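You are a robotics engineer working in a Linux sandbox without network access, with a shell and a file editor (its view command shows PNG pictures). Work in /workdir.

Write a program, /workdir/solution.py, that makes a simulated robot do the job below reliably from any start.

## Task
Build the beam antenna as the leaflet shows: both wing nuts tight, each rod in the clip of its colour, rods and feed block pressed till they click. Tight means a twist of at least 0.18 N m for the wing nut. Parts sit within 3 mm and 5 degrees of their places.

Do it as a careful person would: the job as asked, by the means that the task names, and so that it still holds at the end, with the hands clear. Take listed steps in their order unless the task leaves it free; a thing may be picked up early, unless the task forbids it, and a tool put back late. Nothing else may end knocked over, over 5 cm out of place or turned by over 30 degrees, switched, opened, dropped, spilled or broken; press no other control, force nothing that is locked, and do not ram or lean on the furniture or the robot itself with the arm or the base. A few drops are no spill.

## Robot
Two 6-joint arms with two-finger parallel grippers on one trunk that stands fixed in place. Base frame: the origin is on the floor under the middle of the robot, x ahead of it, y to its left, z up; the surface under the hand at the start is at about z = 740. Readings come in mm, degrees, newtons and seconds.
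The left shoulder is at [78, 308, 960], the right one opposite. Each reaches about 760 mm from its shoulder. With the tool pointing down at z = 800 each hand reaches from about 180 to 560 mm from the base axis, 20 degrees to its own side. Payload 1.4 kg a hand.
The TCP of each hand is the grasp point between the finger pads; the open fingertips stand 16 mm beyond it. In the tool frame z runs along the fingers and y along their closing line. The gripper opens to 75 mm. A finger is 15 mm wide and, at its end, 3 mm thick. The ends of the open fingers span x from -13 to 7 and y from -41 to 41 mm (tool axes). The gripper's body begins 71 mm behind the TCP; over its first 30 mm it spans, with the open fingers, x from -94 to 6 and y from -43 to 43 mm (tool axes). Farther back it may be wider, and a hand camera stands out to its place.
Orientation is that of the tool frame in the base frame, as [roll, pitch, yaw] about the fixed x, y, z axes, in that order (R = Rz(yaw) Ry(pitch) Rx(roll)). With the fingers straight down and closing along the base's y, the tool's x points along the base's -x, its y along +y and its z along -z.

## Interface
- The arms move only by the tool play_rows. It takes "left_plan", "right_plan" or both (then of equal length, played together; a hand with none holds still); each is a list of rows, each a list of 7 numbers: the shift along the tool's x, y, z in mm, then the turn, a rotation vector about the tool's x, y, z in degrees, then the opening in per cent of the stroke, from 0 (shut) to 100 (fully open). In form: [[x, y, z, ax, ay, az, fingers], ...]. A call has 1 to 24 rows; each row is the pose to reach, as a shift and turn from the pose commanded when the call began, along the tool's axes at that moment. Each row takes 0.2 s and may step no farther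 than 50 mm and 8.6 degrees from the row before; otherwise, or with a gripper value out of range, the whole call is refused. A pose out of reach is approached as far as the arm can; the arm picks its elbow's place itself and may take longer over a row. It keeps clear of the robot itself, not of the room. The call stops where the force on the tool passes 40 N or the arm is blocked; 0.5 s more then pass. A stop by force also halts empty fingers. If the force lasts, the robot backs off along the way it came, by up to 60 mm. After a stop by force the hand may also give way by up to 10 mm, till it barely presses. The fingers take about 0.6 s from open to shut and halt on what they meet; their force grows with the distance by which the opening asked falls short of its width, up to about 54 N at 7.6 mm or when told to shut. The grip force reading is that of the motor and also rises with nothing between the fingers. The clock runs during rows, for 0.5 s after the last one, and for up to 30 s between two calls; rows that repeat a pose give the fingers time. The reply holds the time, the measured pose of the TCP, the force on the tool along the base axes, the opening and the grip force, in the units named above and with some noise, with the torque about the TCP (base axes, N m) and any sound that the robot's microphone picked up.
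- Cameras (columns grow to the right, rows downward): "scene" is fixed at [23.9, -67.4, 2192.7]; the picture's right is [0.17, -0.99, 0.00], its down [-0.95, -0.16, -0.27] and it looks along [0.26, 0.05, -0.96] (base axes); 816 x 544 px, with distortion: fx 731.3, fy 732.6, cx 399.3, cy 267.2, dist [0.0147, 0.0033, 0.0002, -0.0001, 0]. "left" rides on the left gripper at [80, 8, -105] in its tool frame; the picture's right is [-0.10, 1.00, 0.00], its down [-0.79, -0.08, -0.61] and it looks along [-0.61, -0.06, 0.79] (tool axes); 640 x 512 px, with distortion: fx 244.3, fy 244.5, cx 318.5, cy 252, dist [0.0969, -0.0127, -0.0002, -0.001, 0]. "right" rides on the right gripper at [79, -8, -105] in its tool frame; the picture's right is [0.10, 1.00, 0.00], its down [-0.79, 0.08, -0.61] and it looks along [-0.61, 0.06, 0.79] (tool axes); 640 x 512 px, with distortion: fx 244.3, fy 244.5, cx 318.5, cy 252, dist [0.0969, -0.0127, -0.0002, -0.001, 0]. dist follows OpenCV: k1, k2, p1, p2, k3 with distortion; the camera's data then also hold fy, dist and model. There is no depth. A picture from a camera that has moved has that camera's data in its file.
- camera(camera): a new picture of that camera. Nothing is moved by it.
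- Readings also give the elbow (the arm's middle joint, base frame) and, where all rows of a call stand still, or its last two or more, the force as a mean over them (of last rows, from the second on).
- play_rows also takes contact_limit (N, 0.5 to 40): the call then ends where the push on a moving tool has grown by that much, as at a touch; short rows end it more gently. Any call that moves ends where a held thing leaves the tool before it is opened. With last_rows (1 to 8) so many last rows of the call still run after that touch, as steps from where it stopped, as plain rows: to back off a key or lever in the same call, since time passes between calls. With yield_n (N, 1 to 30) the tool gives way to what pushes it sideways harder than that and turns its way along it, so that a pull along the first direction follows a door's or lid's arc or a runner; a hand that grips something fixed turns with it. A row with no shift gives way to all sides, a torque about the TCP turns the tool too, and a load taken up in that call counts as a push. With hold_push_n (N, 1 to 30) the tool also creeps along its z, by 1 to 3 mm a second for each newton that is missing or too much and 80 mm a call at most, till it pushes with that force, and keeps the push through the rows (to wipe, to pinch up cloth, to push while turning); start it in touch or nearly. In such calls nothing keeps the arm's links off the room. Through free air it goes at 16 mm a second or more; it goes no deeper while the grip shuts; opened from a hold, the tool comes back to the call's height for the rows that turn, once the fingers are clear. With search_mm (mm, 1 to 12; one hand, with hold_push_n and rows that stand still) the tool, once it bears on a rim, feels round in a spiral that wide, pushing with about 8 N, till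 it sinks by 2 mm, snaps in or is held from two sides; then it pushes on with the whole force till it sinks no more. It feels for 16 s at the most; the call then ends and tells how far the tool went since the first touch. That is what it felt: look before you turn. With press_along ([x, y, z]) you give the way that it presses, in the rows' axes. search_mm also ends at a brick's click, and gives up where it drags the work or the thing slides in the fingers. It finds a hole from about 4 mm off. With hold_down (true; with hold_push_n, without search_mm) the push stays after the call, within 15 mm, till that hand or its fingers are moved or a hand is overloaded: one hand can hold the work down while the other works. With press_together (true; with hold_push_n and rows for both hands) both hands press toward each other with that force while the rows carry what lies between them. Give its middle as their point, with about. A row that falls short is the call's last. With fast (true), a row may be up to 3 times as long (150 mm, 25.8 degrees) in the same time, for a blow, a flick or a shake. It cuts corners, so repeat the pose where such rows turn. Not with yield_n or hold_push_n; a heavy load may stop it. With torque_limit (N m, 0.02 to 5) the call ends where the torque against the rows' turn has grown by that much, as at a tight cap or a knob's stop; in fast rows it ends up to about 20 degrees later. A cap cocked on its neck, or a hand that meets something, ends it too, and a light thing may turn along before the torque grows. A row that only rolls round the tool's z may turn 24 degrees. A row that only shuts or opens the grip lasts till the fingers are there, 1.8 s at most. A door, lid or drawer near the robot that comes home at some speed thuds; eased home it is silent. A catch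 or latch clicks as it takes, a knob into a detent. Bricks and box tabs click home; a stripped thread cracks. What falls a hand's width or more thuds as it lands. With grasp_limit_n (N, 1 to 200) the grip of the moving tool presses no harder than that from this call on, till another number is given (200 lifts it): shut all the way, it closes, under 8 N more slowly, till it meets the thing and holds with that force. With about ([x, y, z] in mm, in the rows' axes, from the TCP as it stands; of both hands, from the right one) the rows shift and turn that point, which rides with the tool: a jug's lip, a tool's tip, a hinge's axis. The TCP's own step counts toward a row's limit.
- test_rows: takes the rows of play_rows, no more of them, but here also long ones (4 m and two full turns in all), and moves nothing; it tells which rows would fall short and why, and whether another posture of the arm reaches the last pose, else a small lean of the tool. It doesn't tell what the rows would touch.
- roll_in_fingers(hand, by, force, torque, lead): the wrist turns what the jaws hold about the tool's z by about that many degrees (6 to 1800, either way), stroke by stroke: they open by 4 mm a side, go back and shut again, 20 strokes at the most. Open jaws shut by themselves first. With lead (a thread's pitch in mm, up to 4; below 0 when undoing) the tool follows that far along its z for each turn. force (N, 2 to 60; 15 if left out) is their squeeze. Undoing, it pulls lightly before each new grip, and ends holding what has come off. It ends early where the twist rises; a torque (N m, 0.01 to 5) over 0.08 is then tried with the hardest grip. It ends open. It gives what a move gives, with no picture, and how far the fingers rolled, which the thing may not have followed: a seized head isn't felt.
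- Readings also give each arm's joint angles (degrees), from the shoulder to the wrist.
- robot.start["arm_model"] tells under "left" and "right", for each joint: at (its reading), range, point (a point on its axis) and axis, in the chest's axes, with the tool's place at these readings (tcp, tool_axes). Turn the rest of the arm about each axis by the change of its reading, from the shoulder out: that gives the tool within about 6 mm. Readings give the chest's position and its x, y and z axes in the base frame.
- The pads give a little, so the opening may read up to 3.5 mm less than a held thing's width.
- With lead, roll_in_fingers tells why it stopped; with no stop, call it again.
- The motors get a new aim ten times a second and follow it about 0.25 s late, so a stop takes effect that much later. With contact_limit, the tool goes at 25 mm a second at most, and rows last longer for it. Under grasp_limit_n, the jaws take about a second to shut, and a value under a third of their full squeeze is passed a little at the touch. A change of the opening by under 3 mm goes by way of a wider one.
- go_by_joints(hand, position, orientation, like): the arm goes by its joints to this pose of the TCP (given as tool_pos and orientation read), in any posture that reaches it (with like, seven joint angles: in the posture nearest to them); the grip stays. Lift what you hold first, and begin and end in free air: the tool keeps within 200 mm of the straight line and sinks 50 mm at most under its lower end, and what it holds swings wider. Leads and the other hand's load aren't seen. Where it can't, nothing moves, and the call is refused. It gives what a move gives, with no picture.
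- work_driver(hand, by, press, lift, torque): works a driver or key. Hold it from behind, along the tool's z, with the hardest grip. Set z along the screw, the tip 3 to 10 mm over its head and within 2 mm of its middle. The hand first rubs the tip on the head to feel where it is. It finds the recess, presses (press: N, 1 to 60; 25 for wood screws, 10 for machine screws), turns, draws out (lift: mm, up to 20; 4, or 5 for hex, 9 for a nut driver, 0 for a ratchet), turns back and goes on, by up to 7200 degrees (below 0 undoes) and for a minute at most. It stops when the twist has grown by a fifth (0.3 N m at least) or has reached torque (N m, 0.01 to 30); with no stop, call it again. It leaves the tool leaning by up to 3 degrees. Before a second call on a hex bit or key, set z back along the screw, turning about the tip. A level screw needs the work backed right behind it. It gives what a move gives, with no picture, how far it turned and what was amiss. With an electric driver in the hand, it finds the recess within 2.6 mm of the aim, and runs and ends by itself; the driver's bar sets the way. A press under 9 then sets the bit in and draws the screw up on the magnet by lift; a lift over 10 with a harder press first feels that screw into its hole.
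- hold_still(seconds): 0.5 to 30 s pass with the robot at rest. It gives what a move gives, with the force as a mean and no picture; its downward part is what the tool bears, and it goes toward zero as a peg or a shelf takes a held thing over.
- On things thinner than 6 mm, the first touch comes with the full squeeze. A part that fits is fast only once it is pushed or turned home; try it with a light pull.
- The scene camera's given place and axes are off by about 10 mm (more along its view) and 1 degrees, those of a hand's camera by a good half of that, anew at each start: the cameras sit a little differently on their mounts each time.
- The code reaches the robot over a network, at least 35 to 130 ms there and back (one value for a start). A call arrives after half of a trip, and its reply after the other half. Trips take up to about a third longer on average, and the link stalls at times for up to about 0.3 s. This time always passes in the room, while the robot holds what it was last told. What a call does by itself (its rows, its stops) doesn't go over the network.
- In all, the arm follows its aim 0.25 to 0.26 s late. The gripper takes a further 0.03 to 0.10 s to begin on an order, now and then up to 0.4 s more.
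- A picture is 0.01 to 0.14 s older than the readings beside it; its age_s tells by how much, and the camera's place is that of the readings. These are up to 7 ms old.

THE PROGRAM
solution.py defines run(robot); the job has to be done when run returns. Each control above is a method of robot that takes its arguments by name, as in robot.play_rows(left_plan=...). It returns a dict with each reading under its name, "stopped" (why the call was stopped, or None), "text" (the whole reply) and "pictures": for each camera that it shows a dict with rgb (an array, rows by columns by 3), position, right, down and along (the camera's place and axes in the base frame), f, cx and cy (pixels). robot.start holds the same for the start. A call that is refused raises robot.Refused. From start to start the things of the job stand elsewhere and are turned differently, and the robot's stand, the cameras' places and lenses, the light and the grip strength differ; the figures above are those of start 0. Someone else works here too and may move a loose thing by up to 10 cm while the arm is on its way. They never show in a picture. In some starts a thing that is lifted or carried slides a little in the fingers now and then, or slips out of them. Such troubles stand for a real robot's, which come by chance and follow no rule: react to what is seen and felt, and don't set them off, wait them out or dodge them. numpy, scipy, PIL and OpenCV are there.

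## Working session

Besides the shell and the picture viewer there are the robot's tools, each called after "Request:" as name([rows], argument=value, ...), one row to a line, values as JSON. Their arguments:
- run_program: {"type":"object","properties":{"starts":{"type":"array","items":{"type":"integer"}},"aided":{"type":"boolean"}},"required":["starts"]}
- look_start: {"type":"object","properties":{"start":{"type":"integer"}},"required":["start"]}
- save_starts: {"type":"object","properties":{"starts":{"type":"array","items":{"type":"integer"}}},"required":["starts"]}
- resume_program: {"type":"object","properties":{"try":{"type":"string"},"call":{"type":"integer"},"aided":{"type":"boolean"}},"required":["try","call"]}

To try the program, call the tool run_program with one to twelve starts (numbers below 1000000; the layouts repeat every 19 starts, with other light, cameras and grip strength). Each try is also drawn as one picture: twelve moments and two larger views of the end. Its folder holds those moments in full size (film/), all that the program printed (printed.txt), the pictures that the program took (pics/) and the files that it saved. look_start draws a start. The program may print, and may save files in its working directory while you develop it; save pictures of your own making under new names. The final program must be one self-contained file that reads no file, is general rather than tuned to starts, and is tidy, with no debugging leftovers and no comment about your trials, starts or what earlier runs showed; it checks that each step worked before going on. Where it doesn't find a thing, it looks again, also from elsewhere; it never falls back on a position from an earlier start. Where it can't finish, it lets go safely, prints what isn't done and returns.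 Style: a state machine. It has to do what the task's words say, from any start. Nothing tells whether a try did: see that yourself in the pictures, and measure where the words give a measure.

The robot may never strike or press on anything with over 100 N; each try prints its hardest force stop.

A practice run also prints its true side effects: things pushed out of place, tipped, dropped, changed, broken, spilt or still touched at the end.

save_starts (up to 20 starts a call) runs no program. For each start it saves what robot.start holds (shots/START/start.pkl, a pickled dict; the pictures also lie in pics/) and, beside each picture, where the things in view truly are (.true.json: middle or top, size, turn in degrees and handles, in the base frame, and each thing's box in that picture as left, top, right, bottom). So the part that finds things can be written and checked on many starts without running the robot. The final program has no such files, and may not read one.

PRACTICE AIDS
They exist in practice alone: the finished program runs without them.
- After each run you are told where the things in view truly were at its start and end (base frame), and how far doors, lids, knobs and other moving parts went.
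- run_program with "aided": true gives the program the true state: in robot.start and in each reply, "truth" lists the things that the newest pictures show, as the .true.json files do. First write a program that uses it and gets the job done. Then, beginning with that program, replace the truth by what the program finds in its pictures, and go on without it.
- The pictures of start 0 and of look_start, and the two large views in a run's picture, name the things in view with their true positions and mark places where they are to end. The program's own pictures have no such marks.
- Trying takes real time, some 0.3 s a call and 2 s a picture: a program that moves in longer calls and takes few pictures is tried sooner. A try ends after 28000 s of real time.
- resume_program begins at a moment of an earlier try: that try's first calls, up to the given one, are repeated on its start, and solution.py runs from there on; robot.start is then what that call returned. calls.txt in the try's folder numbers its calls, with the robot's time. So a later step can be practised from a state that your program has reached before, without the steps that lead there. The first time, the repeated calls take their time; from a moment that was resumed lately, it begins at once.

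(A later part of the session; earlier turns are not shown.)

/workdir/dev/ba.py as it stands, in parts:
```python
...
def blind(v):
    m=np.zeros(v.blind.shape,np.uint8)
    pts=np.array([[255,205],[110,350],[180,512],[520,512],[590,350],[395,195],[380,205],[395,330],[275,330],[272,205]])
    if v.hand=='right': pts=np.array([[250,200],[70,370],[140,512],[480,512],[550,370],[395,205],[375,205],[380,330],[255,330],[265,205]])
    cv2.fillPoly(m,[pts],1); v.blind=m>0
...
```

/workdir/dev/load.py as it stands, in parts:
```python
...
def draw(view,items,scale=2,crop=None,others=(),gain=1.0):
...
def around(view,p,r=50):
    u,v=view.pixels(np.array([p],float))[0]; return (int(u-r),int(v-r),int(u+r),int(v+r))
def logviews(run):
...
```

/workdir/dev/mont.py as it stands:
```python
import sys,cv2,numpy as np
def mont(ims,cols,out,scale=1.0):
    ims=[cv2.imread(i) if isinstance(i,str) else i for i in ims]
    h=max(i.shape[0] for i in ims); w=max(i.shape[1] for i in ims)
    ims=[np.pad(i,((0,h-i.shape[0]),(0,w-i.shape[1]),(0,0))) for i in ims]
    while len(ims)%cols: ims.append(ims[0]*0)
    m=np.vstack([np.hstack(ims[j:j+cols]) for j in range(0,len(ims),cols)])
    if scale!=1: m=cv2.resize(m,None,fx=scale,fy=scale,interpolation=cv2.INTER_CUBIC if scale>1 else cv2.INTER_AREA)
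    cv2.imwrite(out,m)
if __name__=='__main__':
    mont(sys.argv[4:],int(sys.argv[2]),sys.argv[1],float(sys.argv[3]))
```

```bash
cd /workdir; cat src/a_geometry.py src/b_shapes.py src/c_views.py
```

```text
"""Builds the beam antenna of the leaflet with a two-armed robot.

Lengths are in mm and angles in degrees; a pose is a 4 x 4 matrix in the base frame.
"""
import itertools

import cv2
import numpy as np
from scipy.spatial import ConvexHull
from scipy.spatial.transform import Rotation

cv2.setNumThreads(1)

# ---------------------------------------------------------------------------- poses

X, Y, Z = np.eye(3)


def unit(v):
    return v / np.maximum(np.linalg.norm(v, axis=-1, keepdims=True), 1e-9)


def norm(v):
    return float(np.linalg.norm(v))


def cross(a, b):
    return a[..., [1, 2, 0]] * b[..., [2, 0, 1]] - a[..., [2, 0, 1]] * b[..., [1, 2, 0]]


def turn(vector, about=None):
    """The turn by a rotation vector, about the origin or a point."""
    T = np.eye(4)
    T[:3, :3] = cv2.Rodrigues(np.radians(np.array(vector, float)))[0]
    if about is not None:
        T[:3, 3] = about - T[:3, :3] @ about
    return T


def shift(*v):
    T = np.eye(4)
    T[:3, 3] = v if len(v) == 3 else v[0]
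    return T


def frame(x, z, origin=(0, 0, 0)):
    """The pose with this z axis and an x axis as near to x as it can be."""
    z = unit(np.array(z, float))
    y = unit(cross(z, np.array(x, float)))
    T = shift(origin)
    T[:3, :3] = np.column_stack([cross(y, z), y, z])
    return T


def inverse(T):
    out = np.eye(4)
    out[:3, :3] = T[:3, :3].T
    out[:3, 3] = -T[:3, :3].T @ T[:3, 3]
    return out


def carry(T, points):
    return np.asarray(points, float) @ T[:3, :3].T + T[:3, 3]


def rotvec(T):
    return np.degrees(Rotation.from_matrix(T[:3, :3]).as_rotvec())


def angle(a, b):
    return float(np.degrees(np.arccos(np.clip(unit(a) @ unit(b), -1, 1))))


def heading(v):
    return float(np.degrees(np.arctan2(v[1], v[0])))


def difference(A, B):
    """The shift and the turn (base axes) that take pose B to pose A."""
    return np.r_[A[:3, 3] - B[:3, 3], rotvec(A @ inverse(B))]


def nudge(T, step):
    """Pose T shifted and turned about its own origin: the reverse of difference."""
    return shift(step[:3]) @ turn(step[3:], T[:3, 3]) @ T


def blend(A, B, share):
    return nudge(A, share * difference(B, A))


# ---------------------------------------------------------------------------- shapes

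SHARP, CONCAVE, ROUND_LEFT, ROUND_RIGHT = range(4)


class Shape:
    """A rigid thing made of convex solids, with points sampled along its edges."""

    def __init__(self, spacing=2.0):
        self.spacing = spacing
        self.rows, self.solids, self.corners, self.tags, self.names = [], [], [], [], []

    def edge(self, a, b, n1, n2, tag, radius=0.0, kind=SHARP, count=None):
        a, b = np.array(a, float), np.array(b, float)
        count = count or max(1, round(norm(b - a) / self.spacing))
        for share in (np.arange(count) + 0.5) / count:
            self.rows.append(np.r_[a + share * (b - a), unit(b - a), n1, n2, radius, kind, len(self.solids)])
            self.tags.append(tag)

    def solid(self, corners, tag):
        planes = np.unique(ConvexHull(corners).equations.round(6), axis=0)
        self.solids.append(planes)
        self.corners.append(np.array(corners, float))
        self.names.append(tag)

    def box(self, low, high, tag, radius=0.0, edges=True, foot=True):
        span = np.array([low, high], float)
        inner = span + [[radius], [-radius]]
        for k in range(3 if edges else 0):
            i, j = (k + 1) % 3, (k + 2) % 3
            for si, sj in itertools.product((0, 1), repeat=2):
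                ends = inner.copy()
                ends[:, i], ends[:, j] = inner[si, i], inner[sj, j]
                n1, n2 = np.eye(3)[i] * (2 * si - 1), np.eye(3)[j] * (2 * sj - 1)
                if foot or min(n1[2], n2[2]) >= 0:
                    self.edge(*ends, n1, n2, tag, radius)
        self.solid(list(itertools.product(*span.T)), tag)

    def socket(self, middle, outer, inner, low, high, tag):
        """Four walls round an upright rectangular hole."""
        at = np.array([*middle, 0.0])
        for k, side in itertools.product((0, 1), (-1, 1)):
            out, along = np.eye(3)[k] * side, np.eye(3)[1 - k]
            for half, n in ((outer, out), (inner, -out)):
                mid = at + out * half[k] + Z * high
                self.edge(mid - along * half[1 - k], mid + along * half[1 - k], n, Z, tag)
            mid = at + out * outer[k] + Z * low
            self.edge(mid - along * outer[1 - k], mid + along * outer[1 - k], out, -Z, tag)
            across = along * side * (1 - 2 * k)
            post = at + out * outer[k] + across * outer[1 - k]
            self.edge(post + Z * low, post + Z * high, out, across, tag)
            self.solid([at + out * depth + along * outer[1 - k] * s + Z * z
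                        for depth in (inner[k], outer[k]) for s in (-1, 1) for z in (low, high)], tag)

    def circle(self, middle, axis, radius, tag, hole=False):
        T = frame(X if abs(axis[0]) < 0.9 else Y, axis)
        count = max(10, round(2 * np.pi * radius / self.spacing))
        for t in np.arange(count) * 2 * np.pi / count:
            out = T[:3, :2] @ [np.cos(t), np.sin(t)]
            point, along = middle + radius * out, cross(axis, out)
            self.edge(point - along, point + along, -out if hole else out, axis, tag, count=1)

    def cylinder(self, a, b, radius, tag, rims=(True, True), count=None):
        a, b = np.array(a, float), np.array(b, float)
        axis = unit(b - a)
        for kind in (ROUND_LEFT, ROUND_RIGHT):
            self.edge(a, b, axis, axis, tag, radius, kind, count)
        for end, out, shown in zip((a, b), (-axis, axis), rims):
            if shown:
                self.circle(end, out, radius, tag)
        T = frame(X if abs(axis[0]) < 0.9 else Y, axis)
        ring = [radius * T[:3, :2] @ [np.cos(t), np.sin(t)] for t in np.arange(8) * np.pi / 4]
        self.solid([end + r for end in (a, b) for r in ring], tag)

    def plate(self, outline, half, tag, shown):
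        """A convex outline in the x-z plane, thick along y; shown lists the sides that are edges."""
        points = np.array([[x, 0, z] for x, z in outline], float)
        sides = [(points[i], points[(i + 1) % len(points)]) for i in range(len(points))]
        normals = [unit(cross(b - a, Y)) for a, b in sides]
        normals = [n * np.sign(n @ (a - points.mean(0))) for n, (a, _) in zip(normals, sides)]
        for i in shown:
            a, b = sides[i]
            for s in (-1, 1):
                self.edge(a + s * half * Y, b + s * half * Y, normals[i], s * Y, tag)
            if (i + 1) % len(points) in shown:
                self.edge(b - half * Y, b + half * Y, normals[i], normals[(i + 1) % len(points)], tag)
        self.solid([p + s * half * Y for p in points for s in (-1, 1)], tag)

    def done(self):
        rows = np.array(self.rows)
        self.point, self.along, self.n1, self.n2 = (rows[:, i:i + 3] for i in (0, 3, 6, 9))
        self.radius, self.kind = rows[:, 12], rows[:, 13]
        self.tags = np.array(self.tags)
        self.planes = np.vstack(self.solids)
        self.first = np.cumsum([0] + [len(s) for s in self.solids[:-1]])
        self.hull = np.vstack(self.corners)
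        return self

    def outline(self, eye):
        """Where the edge samples show from the eye, which of them face it, and which bound the shape."""
        sight = self.point - eye
        front1, front2 = (sight * self.n1).sum(1) < 0, (sight * self.n2).sum(1) < 0
        aside, out = unit(cross(self.along, sight)), unit(self.n1 + self.n2)
        curved = self.kind >= ROUND_LEFT
        side = np.where(curved, np.where(self.kind == ROUND_LEFT, 1, -1), np.sign((aside * out).sum(1)))
        rim = curved | (front1 != front2)
        points = self.point + self.radius[:, None] * np.where(rim[:, None], aside * side[:, None], out)
        return points, rim | front1, rim

    def hides(self, eye, points, depth=0.35):
        """Which points lie behind or inside this shape, seen from the eye."""
        normals = self.planes[:, :3].astype(np.float32)
        start = (normals @ eye + self.planes[:, 3] + depth).astype(np.float32)
        rate = (points - eye).astype(np.float32) @ normals.T
        rate[np.abs(rate) < 1e-6] = 1e-6
        meet = -start / rate
        enter = np.maximum.reduceat(np.where(rate < 0, meet, 0), self.first, axis=1)
        leave = np.minimum.reduceat(np.where(rate > 0, meet, 1), self.first, axis=1)
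        return (enter < leave).any(1)


# ---------------------------------------------------------------------------- pictures


class View:
    """One picture with its lens and the best known pose of its camera."""

    def __init__(self, picture):
        self.rgb = np.ascontiguousarray(picture["rgb"], np.uint8)
        self.lens = np.array([[picture["f"], 0, picture["cx"]],
                              [0, picture.get("fy", picture["f"]), picture["cy"]], [0, 0, 1]])
        self.dist = np.array(picture.get("dist", [0] * 5), float)
        self.pose = frame(picture["right"], picture["along"], picture["position"])
        self.blind = np.zeros(self.rgb.shape[:2], bool)
        self.smooth = None

    def tones(self):
        if self.smooth is None:
            self.smooth = cv2.GaussianBlur(self.rgb.astype(np.float32), (0, 0), 0.6)
        return self.smooth

    def pixels(self, points):
        local = (points - self.pose[:3, 3]) @ self.pose[:3, :3]
        depth = np.maximum(local[..., 2], 1e-3)
        x, y = local[..., 0] / depth, local[..., 1] / depth
        k1, k2, p1, p2, k3 = self.dist
        r2 = np.minimum(x * x + y * y, 3.0)
        scale = 1 + r2 * (k1 + r2 * (k2 + r2 * k3))
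        u = x * scale + p2 * r2 + 2 * x * np.clip(p1 * y + p2 * x, -0.01, 0.01)
        v = y * scale + p1 * r2 + 2 * y * np.clip(p1 * y + p2 * x, -0.01, 0.01)
        return np.clip(np.stack([u, v], -1) * self.lens[[0, 1], [0, 1]] + self.lens[:2, 2], -9000, 9000)

    def rays(self, pixels):
        flat = cv2.undistortPoints(np.array(pixels, float).reshape(-1, 1, 2), self.lens, self.dist)[:, 0]
        return unit(np.c_[flat, np.ones(len(flat))]) @ self.pose[:3, :3].T

    def on_level(self, pixels, z):
        rays = self.rays(pixels)
        return self.pose[:3, 3] + rays * ((z - self.pose[2, 3]) / np.minimum(rays[:, 2:], -1e-3))

    def shows(self, pixels, margin=3):
        high, wide = self.blind.shape
        u, v = np.rint(pixels).astype(int).T
        inside = (u >= margin) & (u < wide - margin) & (v >= margin) & (v < high - margin)
        return inside & ~self.blind[v.clip(0, high - 1), u.clip(0, wide - 1)]

    def sample(self, image, pixels):
        grid = pixels.astype(np.float32).reshape(len(pixels), -1, 2)
        values = cv2.remap(image, grid, None, cv2.INTER_LINEAR, borderMode=cv2.BORDER_REPLICATE)
        return values.reshape(*pixels.shape[:-1], -1)

    def visible(self, shape, pose, others=(), most=None):
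        """The indices of a shape's edge samples that this picture should show."""
        eye = carry(inverse(pose), self.pose[:3, 3])
        local, facing, _ = shape.outline(eye)
        points = carry(pose, local)
        index = np.flatnonzero(facing & self.shows(self.pixels(points)))
        if most and len(index) > most:
            nearness = np.cumsum(1 / np.linalg.norm(local[index] - eye, axis=1) ** 2)
            index = index[np.unique(np.searchsorted(nearness, np.linspace(0, nearness[-1], most, endpoint=False)))]
        for other, place in ((shape, pose), *others):
            if len(index):
                back = inverse(place)
                index = index[~other.hides(carry(back, self.pose[:3, 3]), carry(back, points[index]))]
        return index

    def edges(self, shape, pose, index, reach):
        """Looks across these edge samples for steps in the picture.

        Gives their points, the pixels that each moves across its edge per mm, and the offsets and
        strengths of the steps nearby.
        """
        points = carry(pose, shape.outline(carry(inverse(pose), self.pose[:3, 3]))[0][index])
        pixel = self.pixels(points)
        slopes = (self.pixels(points[:, None] + 0.1 * np.eye(3)) - pixel[:, None]) / 0.1
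        along = unit(np.einsum("nk,nki->ni", shape.along[index] @ pose[:3, :3].T, slopes))
        across = along[:, ::-1] * [1, -1]
        steps = np.arange(-reach - 1, reach + 1.1, 0.5)
        grid = (pixel[:, None, None] + steps[:, None, None] * across[:, None, None]
                + np.array([-1.0, 0, 1])[:, None] * along[:, None, None])
        profile = self.sample(self.tones(), grid).mean(2)
        change = profile[:, 2:] - profile[:, :-2]
        grey = change.mean(2)
        size = np.sqrt(grey ** 2 + 3 * ((change - grey[..., None]) ** 2).sum(2))
        before, middle, after = size[:, :-2], size[:, 1:-1], size[:, 2:]
        peak = (middle >= before) & (middle > after)
        offset = steps[2:-2] + 0.25 * (after - before) / np.maximum(2 * middle - before - after, 1e-6)
        contrast = middle / (profile[:, 2:-2].mean(2) + 30)
        strength = np.where(peak, contrast ** 3 / (contrast ** 3 + 0.055 ** 3), 0)
        best = np.argsort(-strength * np.exp(-0.5 * (steps[2:-2] / reach) ** 2), axis=1)[:, :4]
        pick = lambda a: np.take_along_axis(a, best, 1)
        return points, np.einsum("nki,ni->nk", slopes, across), pick(offset).clip(-99, 99), pick(strength)


def match(offsets, strengths, expected, spread):
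    """The step that each edge sample most likely belongs to, and how far that can be trusted."""
    likely = strengths * np.exp(-0.5 * ((offsets - expected[:, None]) / spread) ** 2)
    total = likely.sum(1)
    return (likely * offsets).sum(1) / (total + 1e-9), total / (total + 0.25)


def fit(shape, pose, views, doubt, reaches=(6, 3, 2), others=(), prior=None, most=None):
    """Moves a shape till its edges lie on those of the pictures.

    doubt gives how far off the prior pose may be: six standard deviations, or their covariance.
    Gives the pose, the share of its edges that were found, and the information matrix of the match.
    """
    prior = pose if prior is None else prior
    stiffness = np.linalg.inv(doubt) if np.ndim(doubt) == 2 else np.diag(1 / np.square(doubt))
    found, information = 0.0, np.zeros((6, 6))
    for reach in reaches:
        seen = [(view, view.visible(shape, pose, others, most)) for view in views]
        seen = [view.edges(shape, pose, index, reach) for view, index in seen if len(index)]
        if sum(len(s[0]) for s in seen) < 8:
            return pose, 0.0, np.zeros((6, 6))
        points, slopes, offsets, strengths = (np.concatenate(part) for part in zip(*seen))
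        J = np.c_[slopes, np.radians(cross(points - pose[:3, 3], slopes))]
        step, away = np.zeros(6), difference(pose, prior)
        for spread in np.geomspace(reach / 2, max(0.6, reach / 5), 6):
            target, trust = match(offsets, strengths, J @ step, spread)
            weight = trust / (1 + spread ** 2)
            information = J.T @ (J * weight[:, None])
            step = np.linalg.solve(information + stiffness, J.T @ (weight * target) - stiffness @ away)
        pose = nudge(pose, step)
        found = float((strengths * np.exp(-0.5 * ((offsets - (J @ step)[:, None]) / 0.8) ** 2)).max(1).mean())
    return pose, found, information
```

```bash
cd /workdir; cat dev/load.py dev/base.py dev/kin.py dev/ba.py dev/ba3.py
```

```text
import os
os.environ.setdefault('OPENBLAS_NUM_THREADS','1')
import glob as _g, pickle, json, time, sys
for _f in sorted(_g.glob('/workdir/src/*.py')): exec(compile(open(_f).read(),_f,'exec'))
np.set_printoptions(precision=2,suppress=True,linewidth=170)
from mont import mont
def draw(view,items,scale=2,crop=None,others=(),gain=1.0):
    im=cv2.cvtColor(view.rgb,cv2.COLOR_RGB2BGR)
    if gain!=1: im=(255*(im/255.)**(1/gain)).astype(np.uint8)
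    x0,y0,x1,y1=crop or (0,0,im.shape[1],im.shape[0])
    im=cv2.warpAffine(im,np.array([[scale,0,-x0*scale+(scale-1)/2],[0,scale,-y0*scale+(scale-1)/2]],float),(int((x1-x0)*scale),int((y1-y0)*scale)),flags=cv2.INTER_CUBIC)
    for k,(s,T) in enumerate(items):
        i=view.visible(s,T,[o for o in list(items)+list(others) if o[1] is not T])
        P=carry(T,s.outline(carry(inverse(T),view.pose[:3,3]))[0][i])
        for u,v in (view.pixels(P)-[x0,y0]+.5)*scale-.5:
            cv2.circle(im,(int(u*8),int(v*8)),7,[(255,0,255),(0,255,0),(0,255,255),(0,0,255),(255,255,0)][k%5],-1,cv2.LINE_AA,3)
    return im
def around(view,p,r=50):
    u,v=view.pixels(np.array([p],float))[0]; return (int(u-r),int(v-r),int(u+r),int(v+r))
def logviews(run):
    log=pickle.load(open(f'/workdir/runs/{run}/log.pkl','rb')); out=[]; last=None
    for n,r in log:
        if n=='pic':
            for c,p in r['pictures'].items():
                v=View(p); v.hand=c; v.reading=last; v.given=v.pose.copy(); out.append(v)
        elif 'left_tool_pos' in r: last=r
    return out
import numpy as np, cv2, pickle, os, time
from scipy.spatial.transform import Rotation as Rot
def Rm(rpy): return Rot.from_euler('xyz',rpy,degrees=True).as_matrix()
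def rv(v): return Rot.from_rotvec(np.radians(v)).as_matrix()
def lg(R): return np.degrees(Rot.from_matrix(R).as_rotvec())
DOWN=np.diag([-1.,1,-1])
def ori(yaw=0,tilt=0,side=0):
    return rv([0,0,yaw])@rv([0,-tilt,0])@rv([side,0,0])@DOWN
class Bot:
    def __init__(s,robot):
        s.r=robot; s.last=robot.start; s.log=[]
        s.cmd={h:(np.array(s.last[h+'_tool_pos']),Rm(s.last[h+'_orientation'])) for h in('left','right')}
        s.grip={'left':100,'right':100}; s.loud=False
    def pose(s,h): return np.array(s.last[h+'_tool_pos']),Rm(s.last[h+'_orientation'])
    def keep(s,name,r):
        s.last=r; s.log.append((name,{k:v for k,v in r.items()})); return r
    def go(s,h,p,R,g=None,step=40,ang=8,hold=1,**kw):
        p=np.array(p,float)
        if g is not None: s.grip[h]=g
        while True:
            p0,R0=s.cmd[h]
            d=R0.T@(p-p0); w=lg(R0.T@R)
            n=max(1,int(np.ceil(max(np.linalg.norm(d)/step,np.linalg.norm(w)/ang))))
            m=min(n,24-hold)
            rows=[[*(d*(i+1)/n),*(w*(i+1)/n),s.grip[h]] for i in range(m)]
            rows+= [rows[-1]]*hold
            r=s.keep('go',s.r.play_rows(**{h+'_plan':[[float(x) for x in q] for q in rows]},**kw))
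            s.cmd[h]=(p0+R0@d*m/n,R0@rv(w*m/n))
            if m==n or r['stopped']: break
        pp,RR=s.pose(h)
        s.log[-1][1]['cmd']={k:v for k,v in s.cmd.items()}
        if s.loud: print(h,'t',r['t'],'cmd',p.round(1),'err',(pp-p).round(1),lg(RR@R.T).round(1),'F',r[h+'_wrist_force'],'w',r[h+'_grip_width'],r['stopped'],list(r.get('pictures',{})))
        return r
    def pic(s,c):
        r=s.r.camera(camera=c); s.log.append(('pic',dict(r))); return r
    def save(s,n='log.pkl'): pickle.dump(s.log,open(n,'wb'))
import numpy as np, pickle
from base import *
def rod(a,t):
    K=np.array([[0,-a[2],a[1]],[a[2],0,-a[0]],[-a[1],a[0],0]])
    return np.eye(3)+np.sin(t)*K+(1-np.cos(t))*K@K
IDX=[0,1,3,4,5,6]
class Arm:
    def __init__(s,start,h):
        m=start['arm_model'][h]
        s.at=np.array(m['at'])[IDX]; s.rng=np.array(m['range'])[IDX]
        s.pt=np.array(m['point'])[IDX]+np.array(start['chest position'])
        s.ax=np.array(m['axis'])[IDX]; s.ax/=np.linalg.norm(s.ax,axis=1)[:,None]
        s.tcp=np.array(m['tcp'])+np.array(start['chest position'])
        u,_,vt=np.linalg.svd(np.array(m['tool_axes']).T); s.R=u@vt
    def fk(s,q,jac=False):
        R=np.eye(3);p=np.zeros(3);A=[];P=[]
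        for i in range(6):
            A.append(R@s.ax[i]);P.append(R@s.pt[i]+p)
            r=rod(s.ax[i],np.radians(q[i]-s.at[i]))
            p=p+R@(s.pt[i]-r@s.pt[i]);R=R@r
        t=R@s.tcp+p
        if jac:
            A=np.array(A);P=np.array(P)
            return t,R@s.R,np.vstack([np.cross(A,t-P).T,A.T])
        return t,R@s.R
    def ik(s,p,R,q=None):
        q=np.array(s.at if q is None else q,float)
        for k in range(60):
            t,r,J=s.fk(q,True)
            e=np.r_[p-t,200*np.radians(lg(R@r.T))]
            if np.abs(e).max()<.05: break
            J=J*np.r_[1,1,1,200,200,200][:,None]
            d=np.degrees(np.linalg.solve(J.T@J+100*np.eye(6),J.T@e))
            q=np.clip(q+d*min(1,20/np.abs(d).max()),s.rng[:,0],s.rng[:,1])
        return q,np.abs(e).max()
from load import *
COL='black white brown red orange yellow green blue'.split()
P0=dict(bw=9.5,bz0=766,bz1=785,by0=-234,by1=234,cx=10.5,cy=8,ix=7.5,iy=5,cz=794,sk=776,
 s0=218,s1=161,sz=797,sr=3,c0=116,c1=64,c2=22,c3=-22,c4=-68,c5=-116,c6=-166,c7=-218,
 p0=188,p1=0,p2=-188,px0=11,px1=22,py=8,pz=778,e0=238,e1=243,ex=16,ez=778,
 hx=12,hy=12,hix=7.5,hiy=5,hz=763,hY=338,h0=-130,h3=80,fx=-143,fy=-140,r0=159,r1=122,rw=4,rx0=-164,rx1=-122,rz=760,g0=35,g1=-39,gx=-143,gr=2,gz=758)
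def fixture(p,sp=None):
    g=type('P',(),p); s=Shape(2.5); n=0
    class S(Shape):
        def edge(s,a,b,n1,n2,tag,radius=0.,kind=SHARP,count=None):
            if sp is not None: count=sp[len(s.counts)]
            k=len(s.rows); Shape.edge(s,a,b,n1,n2,tag,radius,kind,count); s.counts.append(len(s.rows)-k)
        def circle(s,middle,axis,radius,tag,hole=False):
            o=s.spacing; s.spacing=99; Shape.circle(s,middle,axis,radius,tag,hole); s.spacing=o
    s=S(2.5); s.counts=[]
    s.box((-g.bw,g.by0,g.bz0),(g.bw,g.by1,g.bz1),'boom')
    for i,c in enumerate(COL):
        y=p[f'c{i}']; s.socket((0,y),(g.cx,g.cy),(g.ix,g.iy),g.bz1,g.cz,c)
        for sg in(-1,1):
            s.edge((sg*g.cx,y-g.cy,g.sk),(sg*g.cx,y+g.cy,g.sk),sg*X,-Z,c)
            for t in(-1,1): s.edge((sg*g.cx,y+t*g.cy,g.sk),(sg*g.cx,y+t*g.cy,g.bz1),sg*X,t*Y,c)
            s.box((min(sg*g.bw,sg*g.cx)-.01,y-g.cy,g.sk),(max(sg*g.bw,sg*g.cx)+.01,y+g.cy,g.bz1),c,edges=False)
    for y in(g.s0,g.s1): s.cylinder((0,y,g.bz1),(0,y,g.sz),g.sr,'stud',(False,True))
    for y in(g.p0,g.p1,g.p2):
        s.box((g.px0,y-g.py,752),(g.px1,y+g.py,g.pz),'post',.8); s.box((-g.px1,y-g.py,752),(-g.px0,y+g.py,g.pz),'post',.8)
    s.box((-g.ex,g.e0,752),(g.ex,g.e1,g.ez),'stop',.8); s.box((-g.ex,-g.e1,752),(g.ex,-g.e0,g.ez),'stop',.8)
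    for m in [(x,y) for x in np.linspace(g.h0,g.h3,4) for y in(-g.hY,g.hY)]: s.socket(m,(g.hx,g.hy),(g.hix,g.hiy),752,g.hz,'holder')
    for y in(g.r0,g.r1): s.box((g.rx0,y-g.rw,752),(g.rx1,y+g.rw,g.rz),'rail',.8)
    for y in(g.g0,g.g1): s.cylinder((g.gx,y,752),(g.gx,y,g.gz),g.gr,'peg',(False,True))
    s.socket((g.fx,g.fy),(p.get('fhx',12),p.get('fhy',10)),(p.get('fix',7),p.get('fiy',4)),752,p.get('fz',763),'fholder')
    s.spacing=8; s.box((-195,-430,740),(145,430,752),'board',foot=False)
    return s.done()
def refit(view,shape,pose,sig,reaches):
    c=view.pose[:3,3]+view.pose[:3,2]*100; r=pose[:3,3]-c
    A=np.eye(6); A[:3,3:]=np.radians(np.cross(np.eye(3),r).T)
    T,f,H=fit(shape,pose,[view],A@np.diag(np.square(sig))@A.T,reaches,most=700)
    view.pose=pose@inverse(T)@view.pose; return f
def blind(v):
    m=np.zeros(v.blind.shape,np.uint8)
    pts=np.array([[255,205],[110,350],[180,512],[520,512],[590,350],[395,195],[380,205],[395,330],[275,330],[272,205]])
    if v.hand=='right': pts=np.array([[250,200],[70,370],[140,512],[480,512],[550,370],[395,205],[375,205],[380,330],[255,330],[265,205]])
    cv2.fillPoly(m,[pts],1); v.blind=m>0
if __name__=='__main__':
    vs=logviews('005_start0')+logviews('004_start0')[:4]; F=fixture(P0); B=shift(460,-30,0)
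    for v in vs:
        blind(v); best=None
        for d in itertools.product((-3,0,3),(-3,0,3)):
            v.pose=v.given@turn([*d,0]); f=refit(v,F,B,[8,8,8,4,4,4],(20,12,8,5,3))
            if best is None or f>best[0]: best=(f,v.pose)
        v.pose=best[1]; print(v.hand,round(best[0],2),difference(v.pose,v.given))
    pickle.dump([v.pose for v in vs],open('poses0.pkl','wb'))
    mont([draw(vs[i],[(F,B)],1.3,(0,0,640,290)) for i in(0,4,7,15,16,21,22,25)],2,'../v/a.png')
from ba import *
from kin import Rm
class CS(Shape):
    def __init__(s,spacing,sp): Shape.__init__(s,spacing); s.sp=sp; s.counts=[]; s.ci=0; s.cc=[]
    def edge(s,a,b,n1,n2,tag,radius=0.,kind=SHARP,count=None):
        if s.sp is not None: count=s.sp[len(s.counts)]
        k=len(s.rows); Shape.edge(s,a,b,n1,n2,tag,radius,kind,count); s.counts.append(len(s.rows)-k)
    def circle(s,middle,axis,radius,tag,hole=False):
        o=s.spacing; s.spacing=2*np.pi*radius/16; Shape.circle(s,middle,axis,radius,tag,hole); s.spacing=o
def bundle2(build,p,groups,free,reaches,objsig,sigp=2.):
    """groups: [views,pose,others]; view.arg is given to build"""
    p=dict(p); p0=dict(p); start=[g[1].copy() for g in groups]
    for reach in reaches:
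        cache={}; blocks=[]
        for gi,(vs,B,oth) in enumerate(groups):
            rows=[]
            for v in vs:
                a=getattr(v,'arg',None)
                if a not in cache:
                    F=build(p,None,a); cache[a]=(F,[build({**p,k:p[k]+.01},F.counts,a) for k in free])
                F,D=cache[a]; i=v.visible(F,B,oth)
                if len(i)<10: continue
                P,g,off,st=v.edges(F,B,i,reach); eye=carry(inverse(B),v.pose[:3,3])
                Js=np.stack([((carry(B,d.outline(eye)[0][i])-P)*g).sum(1)/.01 for d in D],1).clip(-30,30)
                rows.append((Js,np.c_[g,np.radians(cross(P-B[:3,3],g))],off,st))
            if rows: blocks.append([gi,*[np.concatenate(x) for x in zip(*rows)],np.zeros(6)])
        ds=np.zeros(len(free)); S=np.diag(1/np.square(objsig))
        for spread in np.geomspace(reach/2,max(.5,reach/5),6):
            H=np.eye(len(free))/sigp**2; b=np.array([p0[k]-p[k] for k in free])/sigp**2; keep=[]
            for gi,Js,Jc,off,st,dc in blocks:
                t,w=match(off,st,Js@ds+Jc@dc,spread)
                C=np.linalg.inv(Jc.T@(Jc*w[:,None])+S); E=Js.T@(Jc*w[:,None]); bc=Jc.T@(w*t)-S@difference(groups[gi][1],start[gi])
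                H+=Js.T@(Js*w[:,None])-E@C@E.T; b+=Js.T@(w*t)-E@C@bc; keep.append((C,E,bc))
            ds=np.linalg.solve(H,b)
            for bl,(C,E,bc) in zip(blocks,keep): bl[5]=C@(bc-E.T@ds)
        for bl in blocks: groups[bl[0]][1][:]=nudge(groups[bl[0]][1],bl[5])
        for k,d in zip(free,ds): p[k]+=d
        print(np.mean([(st*np.exp(-.5*((off-(Js@ds+Jc@dc)[:,None])/.8)**2)).max(1).mean() for v,Js,Jc,off,st,dc in blocks]).round(3),end='; ')
    sd=np.sqrt(np.diag(np.linalg.inv(H)))
    print(); print(' '.join(f'{k}={p[k]:.2f}'+(f'({s:.1f})' if s>.15 else '') for k,s in zip(free,sd)))
    return p
ZS=[16,8,-2,-20,-38]
FP=dict(zt=16)
for i,(xf,xb,yi,yo) in enumerate([(5,-4,0,2),(6,-9,0,4),(6,-14,0,7),(6,-27,.5,16),(6,-42,2,25)]): FP.update({f'xf{i}':xf,f'xb{i}':xb,f'yi{i}':yi,f'yo{i}':yo})
def fingers(p,sp,w):
    s=CS(1.5,sp); zs=[p['zt']]+ZS[1:]
    for sg in(-1,1):
        ring=[np.array([[p[f'xf{i}'],sg*(w/2+p[f'yo{i}']),z],[p[f'xf{i}'],sg*(w/2+p[f'yi{i}']),z],[p[f'xb{i}'],sg*(w/2+p[f'yi{i}']),z],[p[f'xb{i}'],sg*(w/2+p[f'yi{i}']+2),z]]) for i,z in enumerate(zs)]
        s.edge(ring[0][0],ring[0][1],X,Z,'f',count=2)
        s.edge(ring[0][1],ring[0][2],-sg*Y,Z,'f')
        for a,b in zip(ring,ring[1:]):
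            s.edge(a[0],b[0],X,unit(sg*Y+.5*Z-.3*X),'f'); s.edge(a[1],b[1],X,-sg*Y,'f'); s.edge(a[2],b[2],-X,-sg*Y,'f')
            s.solid(np.vstack([a,b]),'f')
    return s.done()
def toolview(v,r,h):
    tool=shift(r[h+'_tool_pos']); tool[:3,:3]=Rm(r[h+'_orientation']); v.pose=inverse(tool)@v.pose; v.arg=round(r[h+'_grip_width']*2)/2; v.blind[318:]=True; return v
if __name__=='__main__':
    G=[]; vs=logviews('007_start11')
    for h,idx in(('left',(4,5,6,7,8,9)),('right',(15,16,17,18,19,20))): G.append([[toolview(vs[i],vs[i].reading,h) for i in idx],np.eye(4),()])
    for s in(5,15):
        vs=logviews(f'006_start{s}'); G.append([[toolview(v,v.reading,'left') for v in vs[29:35]],np.eye(4),()])
    print([v.arg for v in G[0][0]],G[0][0][0].pose[:3,3],G[1][0][0].pose[:3,3])
    F0=fingers(FP,None,75)
    for g in G:
        g[1][:]=max((fit(F0,shift(*d),g[0][:1],[4,4,4,.3,.3,.3],(8,5,3)) for d in itertools.product((-5,0,5),(-4,0,4),(0,))),key=lambda r:r[1])[0]
    free=[k for k in FP if k not in('zt','xf2','yi0')]
    p=bundle2(fingers,FP,G,free,(8,6,5,4,3,3,2,2),[4,4,4,.5,.5,.5])
    for g in G: print(difference(g[1],np.eye(4)))
    F0=fingers(p,None,75); O=[]
    for s in range(38):
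        st=pickle.load(open(f'../shots/{s}/start.pkl','rb'))
        for h in('left','right'):
            v=toolview(View(st['pictures'][h]),st,h)
            T,f,_=max((fit(F0,shift(*d),[v],[4,4,4,.5,.5,.5],(8,5,3,2),prior=np.eye(4)) for d in itertools.product((-5,0,5),(-4,0,4),(0,))),key=lambda r:r[1]); O.append([*difference(T,np.eye(4)),f])
    O=np.array(O); print(np.median(O,0),O.std(0),O.min(0),O.max(0))
    pickle.dump(p,open('pf.pkl','wb'))
    mont([draw(v,[(fingers(p,None,v.arg),g[1])],2.5,(190,190,470,330),gain=2) for g in G[:3] for v in(g[0][0],g[0][3])],2,'../v/a.png')
```

```bash
cd /workdir; cat dev/cal2.py dev/cal4.py dev/explore1.py dev/mont.py; ls start0/pics shots/0/pics; python3 -c "
import json
d=json.load(open('shots/0/pics/000_scene.true.json'))
print(type(d))
for t in (d if isinstance(d,list) else d.values()): print(t)
"
```

```text
from ba2 import *
from kin import Arm as KArm, IDX, Rm
from scipy.optimize import least_squares
p=pickle.load(open('p1.pkl','rb')); F=fixture(p)
def getdata():
  D={}
  for s,B in((5,shift(460,20,0)),(2,shift(510,-180,0)),(15,shift(510,-30,0))):
    st=pickle.load(open(f'../shots/{s}/start.pkl','rb'))
    vs=logviews(f'006_start{s}'); out=pickle.load(open(f'cal_{s}.pkl','rb'))
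    for v,(f,T) in zip(vs,out):
        if f<.65: continue
        h=v.hand; a=KArm(st,h); v.pose=T; blind(v); r=v.reading
        i=v.visible(F,B,most=700); P,g,off,stg=v.edges(F,B,i,2); t,w=match(off,stg,np.zeros(len(P)),.6)
        J=np.c_[g,np.radians(cross(P-v.pose[:3,3],g))]; H=J.T@(J*w[:,None])
        q=np.array(r[h+'_joint angles'])[IDX]; q,_=a.ik(np.array(r[h+'_tool_pos']),Rm(r[h+'_orientation']),q); qc,_=a.ik(*r['cmd'][h],q)
        tool=shift(r[h+'_tool_pos']); tool[:3,:3]=Rm(r[h+'_orientation'])
        D.setdefault((s,h),[]).append(dict(q=q,qc=qc,T=T,H=H,M=inverse(tool)@v.given,a=a))
  return D
if not os.path.exists('D.pkl'): pickle.dump(getdata(),open('D.pkl','wb'))
D=pickle.load(open('D.pkl','rb'))
def grav(a,q,masses=(0.8,0.9,0.9)):
    # torque of point masses at elbow, wrist and hand
    t,R,J=a.fk(q,True); A=J[3:].T
    Rr=np.eye(3);pp=np.zeros(3);P=[]
    from kin import rod
    for i in range(6):
        P.append(Rr@a.pt[i]+pp); r=rod(a.ax[i],np.radians(q[i]-a.at[i])); pp=pp+Rr@(a.pt[i]-r@a.pt[i]);Rr=Rr@r
    tau=np.zeros(6)
    for m,c,n in zip(masses,(P[2],P[3],t+R@[-44,0,-120]),(2,3,6)):
        for j in range(n): tau[j]+=A[j]@np.cross(c-P[j],[0,0,-9.81*m])/1000
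    return tau
if __name__=='__main__':
  for key,L in D.items():
    if key[1]=='right': continue
    L=L[:30]
    for d in L: d['g']=grav(d['a'],d['q']); d['e']=np.clip((d['qc']-d['q'])/.3,-1,1); d['W']=np.linalg.cholesky(np.linalg.inv(np.linalg.inv(d['H'])*4+np.diag([.1,.1,.1,.03,.03,.03])**2)).T
    for name,use in(('off',[0,1]),('+base',[0,1,2]),('+grav',[0,1,3]),('+lash',[0,1,3,4]),('+gsign',[0,1,3,5]),('+gain',[0,1,3,6]),('all',[0,1,2,3,4,5,6])):
        def model(x,d):
            th=np.zeros((7,6)); th[use]=x.reshape(-1,6)
            t,R=d['a'].fk(d['q']+th[0]+th[3]*d['g']+th[4]*d['e']+th[5]*np.tanh(d['g']/.1)+th[6]*(d['q']-[0,40,90,40,90,0])/100); T=shift(t);T[:3,:3]=R
            return nudge(np.eye(4),th[2])@T@nudge(d['M'],th[1])
        f=lambda x:np.r_[np.concatenate([d['W']@difference(model(x,d),d['T']) for d in L]),x/3]
        r=least_squares(f,np.zeros(6*len(use)),loss='soft_l1',method='trf',max_nfev=12)
        E=np.array([difference(model(r.x,d)@shift(0,0,130),d['T']@shift(0,0,130)) for d in L])
        print(key,name,round(r.cost),'rms',np.sqrt((E**2).mean(0)))
        if name in('all','+grav'): print(r.x.reshape(-1,6))
from cal3 import *
from kin import rod
def chain(a,q):
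    t,R,J=a.fk(q,True); Rr=np.eye(3);pp=np.zeros(3);P=[]
    for i in range(6):
        P.append(Rr@a.pt[i]+pp); r=rod(a.ax[i],np.radians(q[i]-a.at[i])); pp=pp+Rr@(a.pt[i]-r@a.pt[i]);Rr=Rr@r
    return np.array(P),J[3:].T,t,R
def cols(d):
    P,A,t,R=chain(d['a'],d['q']); c=d['T'][:3,3]; Rc=d['T'][:3,:3]
    rot=lambda a,p:np.r_[np.radians(np.cross(a,c-p)),a]; tr=lambda a:np.r_[a,0,0,0]
    Jq=np.array([rot(a,p) for a,p in zip(A,P)])
    o=np.array([60,np.sign(P[0][1])*300,919.]); q=np.radians(d['q'])
    return dict(off=(Jq,2),mt=([tr(a) for a in R.T],5),mr=([rot(a,c) for a in R.T],1),bt=([tr(a) for a in np.eye(3)],10),br=([rot(a,o) for a in np.eye(3)],1),
      grav=(Jq*d['g'][:,None],.7),lash=(Jq*d['e'][:,None],.2),gain=(Jq*((d['q']-[0,40,90,40,90,0])/100)[:,None],1),
      link=([tr(unit(P[2]-P[1])),tr(unit(P[3]-P[2])),tr(unit(cross(A[3],A[4]))),tr(unit(P[1]-P[0])*[1,1,0])],3),
      gs=(Jq[3:]*np.tanh(d['g']/.05)[3:,None],.5),cyc=(np.r_[Jq*np.sin(q)[:,None],Jq*np.cos(q)[:,None]],1),cyc2=(np.r_[Jq*np.sin(2*q)[:,None],Jq*np.cos(2*q)[:,None]],.3),
      axes=([rot(cross(A[i],A[(i+1)] if i not in(1,2) else P[i+1]-P[i]),P[i+1])/norm(cross(A[i],A[(i+1)] if i not in(1,2) else P[i+1]-P[i])) for i in range(5)]+[tr(A[1])],.5))
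for key,L in D.items():
    if key[1]=='right': continue
    L=L[:28]
    for d in L:
        d['g']=grav(d['a'],d['q']); d['e']=np.clip((d['qc']-d['q'])/.2,-1,1); d['W']=np.linalg.cholesky(np.linalg.inv(np.linalg.inv(d['H'])*2+np.diag([.1,.1,.1,.03,.03,.03])**2)).T
    def model(x,d):
        th=x.reshape(-1,6); t,R=d['a'].fk(d['q']+th[0]); T=shift(t);T[:3,:3]=R
        return shift(th[2][:3])@turn(th[2][3:],np.array([60,300,919.]))@T@nudge(d['M'],th[1])
    x0=gn(L,model,18,np.ones(18)*4)
    for d in L: d['y']=difference(d['T'],model(x0,d)); d['c']=cols(d)
    base=['off','mt','mr','bt','br']
    for use in([],['lash'],['lash','grav'],['lash','gain'],['lash','link'],['lash','cyc'],['lash','grav','gain'],['lash','grav','link'],['lash','grav','gs'],['lash','grav','cyc'],['lash','grav','cyc2'],['lash','grav','axes'],['lash','grav','gain','link','axes','gs']):
        u=base+use; sig=np.concatenate([[L[0]['c'][k][1]]*len(L[0]['c'][k][0]) for k in u])
        Js=[np.vstack([d['c'][k][0] for k in u]).T for d in L]; w=np.ones(len(L))
        for it in range(6):
            Hs=[wi*J.T@d['W'].T@d['W']@J for J,d,wi in zip(Js,L,w)]; bs=[wi*J.T@d['W'].T@d['W']@d['y'] for J,d,wi in zip(Js,L,w)]
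            H=sum(Hs)+np.diag(1/sig**2); x=np.linalg.solve(H,sum(bs)); r=np.array([np.sum((d['W']@(d['y']-J@x))**2) for J,d in zip(Js,L)]); w=1/(1+r/20)
        E=[d['y']-J@np.linalg.solve(H-Hi,sum(bs)-bi) for J,d,Hi,bi in zip(Js,L,Hs,bs)]
        E=np.array([np.r_[e[:3]+np.radians(np.cross(e[3:],d['T'][:3,2]*130)),e[3:]] for e,d in zip(E,L)])
        print(key[0],'+'.join(use).ljust(32),np.median(r).round(1),'loo med',np.median(np.abs(E),0),'max',np.abs(E).max(0)[:3])
        if use==['lash','grav','gain']: print('    ',x[18:].reshape(-1,6).round(2).tolist())
from kin import *
import json
def view(b,arms,tgt,yaw,tilt,zt,elev,h=None):
    R=ori(yaw,tilt); cam=R@np.array([80,0,-105.])
    dz=zt+cam[2]-tgt[2]
    c=np.array(tgt,float)+rv([0,0,yaw])@np.array([-dz*np.tan(np.radians(elev)),0,dz])
    p=c-cam
    q,e=arms[h].ik(p,R)
    if e>1 or p[0]>640: print('skip',tgt,yaw,tilt); return
    p0,R0=b.cmd[h]
    if np.linalg.norm(p0[:2]-p[:2])>30 or np.linalg.norm(lg(R0.T@R))>10:
        b.go(h,[*p0[:2],max(p0[2],850)],R0,hold=0); b.go(h,[*p[:2],850],R,hold=0)
    b.go(h,p,R,hold=2); b.pic(h)
def run(robot):
    b=Bot(robot); arms={h:Arm(robot.start,h) for h in('left','right')}
    T={}
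    for t in robot.start['truth']: T.setdefault(t['name'],[]).append(t['centre'])
    key=tuple(T['mast bracket'][0][:2])
    if key==(349,-61):
        b.go('left',[300,420,950],ori())
        for nm,i in(('mast bracket',0),('wing nut',1),('purple feed block',0),('white antenna rod',0)):
            for yaw,tilt,zt,el in((0,0,820,10),(0,45,825,50),(45,45,825,50),(80,30,820,35)):
                view(b,arms,T[nm][i],yaw,tilt,zt,el,'right')
        for y in(-250,-150,-50):
            for yaw,tilt,zt,el in((0,10,835,20),(30,40,840,45)):
                view(b,arms,[460,y,790],yaw,tilt,zt,el,'right')
        b.go('right',[300,-350,950],ori())
        for y in(190,100,0):
            for yaw,tilt,zt,el in((0,10,835,20),(-40,40,840,45)):
                view(b,arms,[460,y,790],yaw,tilt,zt,el,'left')
    elif key==(371,-109):
        b.go('right',[300,-420,950],ori())
        for nm,i in(('wing nut',0),('brown antenna rod',0)):
            for yaw,tilt,zt,el in((0,0,800,10),(-60,45,815,50),(-90,45,815,50),(-30,10,800,25),(40,20,800,30)):
                view(b,arms,T[nm][i],yaw,tilt,zt,el,'left')
    elif key==(430,-113):
        for nm,i in(('purple feed block',0),('wing nut',1)):
            for yaw,tilt,zt,el in((0,20,800,25),(0,45,815,50),(-50,45,815,50),(-25,45,815,50)):
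                view(b,arms,T[nm][i],yaw,tilt,zt,el,'right')
    b.save()
import sys,cv2,numpy as np
def mont(ims,cols,out,scale=1.0):
    ims=[cv2.imread(i) if isinstance(i,str) else i for i in ims]
    h=max(i.shape[0] for i in ims); w=max(i.shape[1] for i in ims)
    ims=[np.pad(i,((0,h-i.shape[0]),(0,w-i.shape[1]),(0,0))) for i in ims]
    while len(ims)%cols: ims.append(ims[0]*0)
    m=np.vstack([np.hstack(ims[j:j+cols]) for j in range(0,len(ims),cols)])
    if scale!=1: m=cv2.resize(m,None,fx=scale,fy=scale,interpolation=cv2.INTER_CUBIC if scale>1 else cv2.INTER_AREA)
    cv2.imwrite(out,m)
if __name__=='__main__':
    mont(sys.argv[4:],int(sys.argv[2]),sys.argv[1],float(sys.argv[3]))
shots/0/pics:
000_left.json
000_left.png
000_left.true.json
000_right.json
000_right.png
000_right.true.json
000_scene.json
000_scene.png
000_scene.true.json

start0/pics:
000_left.json
000_left.png
000_right.json
000_right.png
000_scene.json
000_scene.png
<class 'dict'>
0.0
[{'name': 'mast bracket', 'centre': [349.0, -61.0, 758.0], 'size': [84.0, 36.0, 12.0], 'yaw': 78.0, 'tilt': 0, 'foot_top_z': [752.0, 764.0], 'box': [402, 297, 447, 328]}, {'name': 'black antenna rod', 'centre': [350.0, 131.0, 768.0], 'size': [20.0, 176.0, 24.0], 'yaw': 112.0, 'tilt': 12, 'foot_top_z': [738.0, 797.0], 'box': [320, 257, 339, 336]}, {'name': 'white antenna rod', 'centre': [565.0, -177.0, 768.0], 'size': [20.0, 164.0, 32.0], 'yaw': 167.0, 'tilt': 0, 'foot_top_z': [752.0, 784.0], 'box': [458, 204, 513, 228]}, {'name': 'brown antenna rod', 'centre': [536.0, 197.0, 764.0], 'size': [20.0, 154.0, 24.0], 'yaw': 5.0, 'tilt': 0, 'foot_top_z': [752.0, 776.0], 'box': [279, 199, 353, 211]}, {'name': 'red antenna rod', 'centre': [492.0, -386.0, 764.0], 'size': [20.0, 150.0, 24.0], 'yaw': -18.0, 'tilt': 0, 'foot_top_z':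 [752.0, 776.0], 'box': [577, 261, 628, 287]}, {'name': 'orange antenna rod', 'centre': [305.0, 249.0, 764.0], 'size': [20.0, 146.0, 24.0], 'yaw': 140.0, 'tilt': 0, 'foot_top_z': [752.0, 776.0], 'box': [244, 280, 292, 336]}, {'name': 'yellow antenna rod', 'centre': [593.0, -388.0, 764.0], 'size': [20.0, 142.0, 24.0], 'yaw': 168.0, 'tilt': 0, 'foot_top_z': [752.0, 776.0], 'box': [566, 210, 632, 236]}, {'name': 'green antenna rod', 'centre': [547.0, 352.0, 764.0], 'size': [20.0, 138.0, 24.0], 'yaw': -104.0, 'tilt': 0, 'foot_top_z': [752.0, 776.0], 'box': [228, 160, 260, 218]}, {'name': 'blue antenna rod', 'centre': [382.0, -430.0, 764.0], 'size': [20.0, 134.0, 24.0], 'yaw': -177.0, 'tilt': 0, 'foot_top_z': [752.0, 776.0], 'box': [588, 319, 644, 331]}, {'name': 'purple feed block', 'centre': [369.0, -215.0, 767.0], 'size': [20.0, 30.0, 31.0], 'yaw': 140.0, 'tilt': 0, 'foot_top_z': [752.0, 783.0], 'box': [493, 306, 510, 323]}, {'name': 'wing nut', 'centre': [532.0, 28.0, 762.0], 'size': [32.0, 12.0, 20.0], 'yaw': 104.0, 'tilt': 0, 'foot_top_z': [752.0, 772.0], 'box': [388, 217, 403, 225]}, {'name': 'wing nut', 'centre': [389.0, -168.0, 762.0], 'size': [32.0, 12.0, 20.0], 'yaw': 59.0, 'tilt': 0, 'foot_top_z': [752.0, 772.0], 'box': [473, 295, 486, 306]}, {'name': 'teal t-shirt', 'centre': [379.0, 585.0, 778.0], 'corners': [[392.0, 469.0, 757.0], [478.0, 526.0, 756.0], [388.0, 707.0, 746.0], [279.0, 642.0, 746.0]], 'top_z': 869.0, 'own_corners': [[388.0, 707.0, 746.0], [369.0, 559.0, 745.0], [436.0, 579.0, 745.0], [403.0, 623.0, 750.0]], 'lies_open': 0.18, 'neck': [405.0, 628.0, 770.0], 'box': [59, 220, 172, 293]}, {'name': 'laundry basket', 'centre': [375.0, 590.0, 780.0], 'size': [320.0, 240.0, 80.0], 'yaw': -90.0, 'tilt': 0, 'foot_top_z': [740.0, 820.0], 'box': [7, 175, 202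, 318]}, {'name': 'antenna boom', 'centre': [460.0, -30.0, 782.0], 'size': [470.0, 21.0, 31.0], 'yaw': -90.0, 'tilt': 0, 'foot_top_z': [766.0, 797.0], 'box': [302, 231, 502, 275]}, {'name': 'beam antenna work board', 'centre': [435.0, -30.0, 759.0], 'size': [860.0, 340.0, 38.0], 'yaw': -90.0, 'tilt': 0, 'foot_top_z': [740.0, 778.0], 'box': [191, 163, 631, 376]}]
```

View /workdir/start0/pics/000_scene.png

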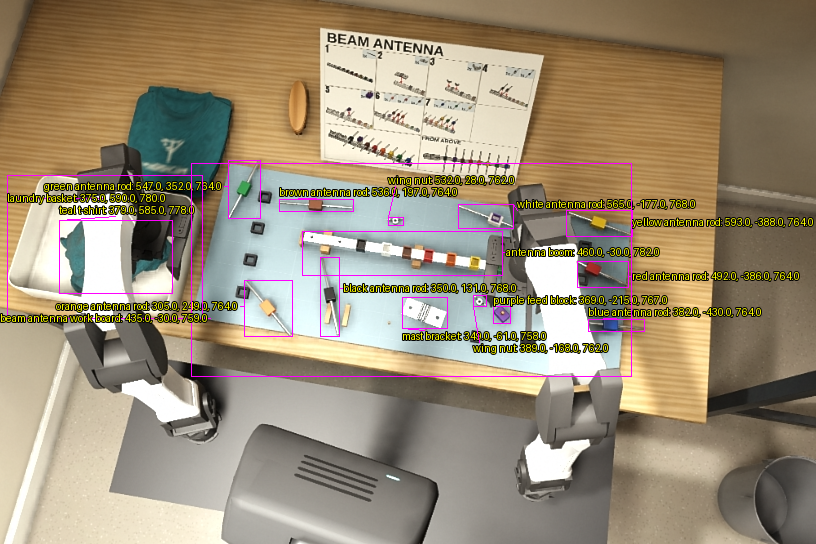

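```bash
cd /workdir/dev; cat > t1.py <<'E'
from ba3 import *
vs=logviews('005_start0')+logviews('004_start0')[:4]
for v,T in zip(vs,pickle.load(open('poses1.pkl','rb'))): v.pose=T; blind(v)
ims=[]
for i,p in [(0,(349,-61,758)),(1,(349,-61,758)),(2,(349,-61,758)),(3,(349,-61,758))]:
    ims.append(draw(vs[i],[],4,around(vs[i],p,80)))
mont(ims,2,'../v/a.png')
ims=[]
for i in range(4,12): ims.append(draw(vs[i],[],5,around(vs[i],(389,-168,762),35),gain=1.3))
mont(ims,4,'../v/b.png')
E
python3 t1.py
```

```text
(no output)
```

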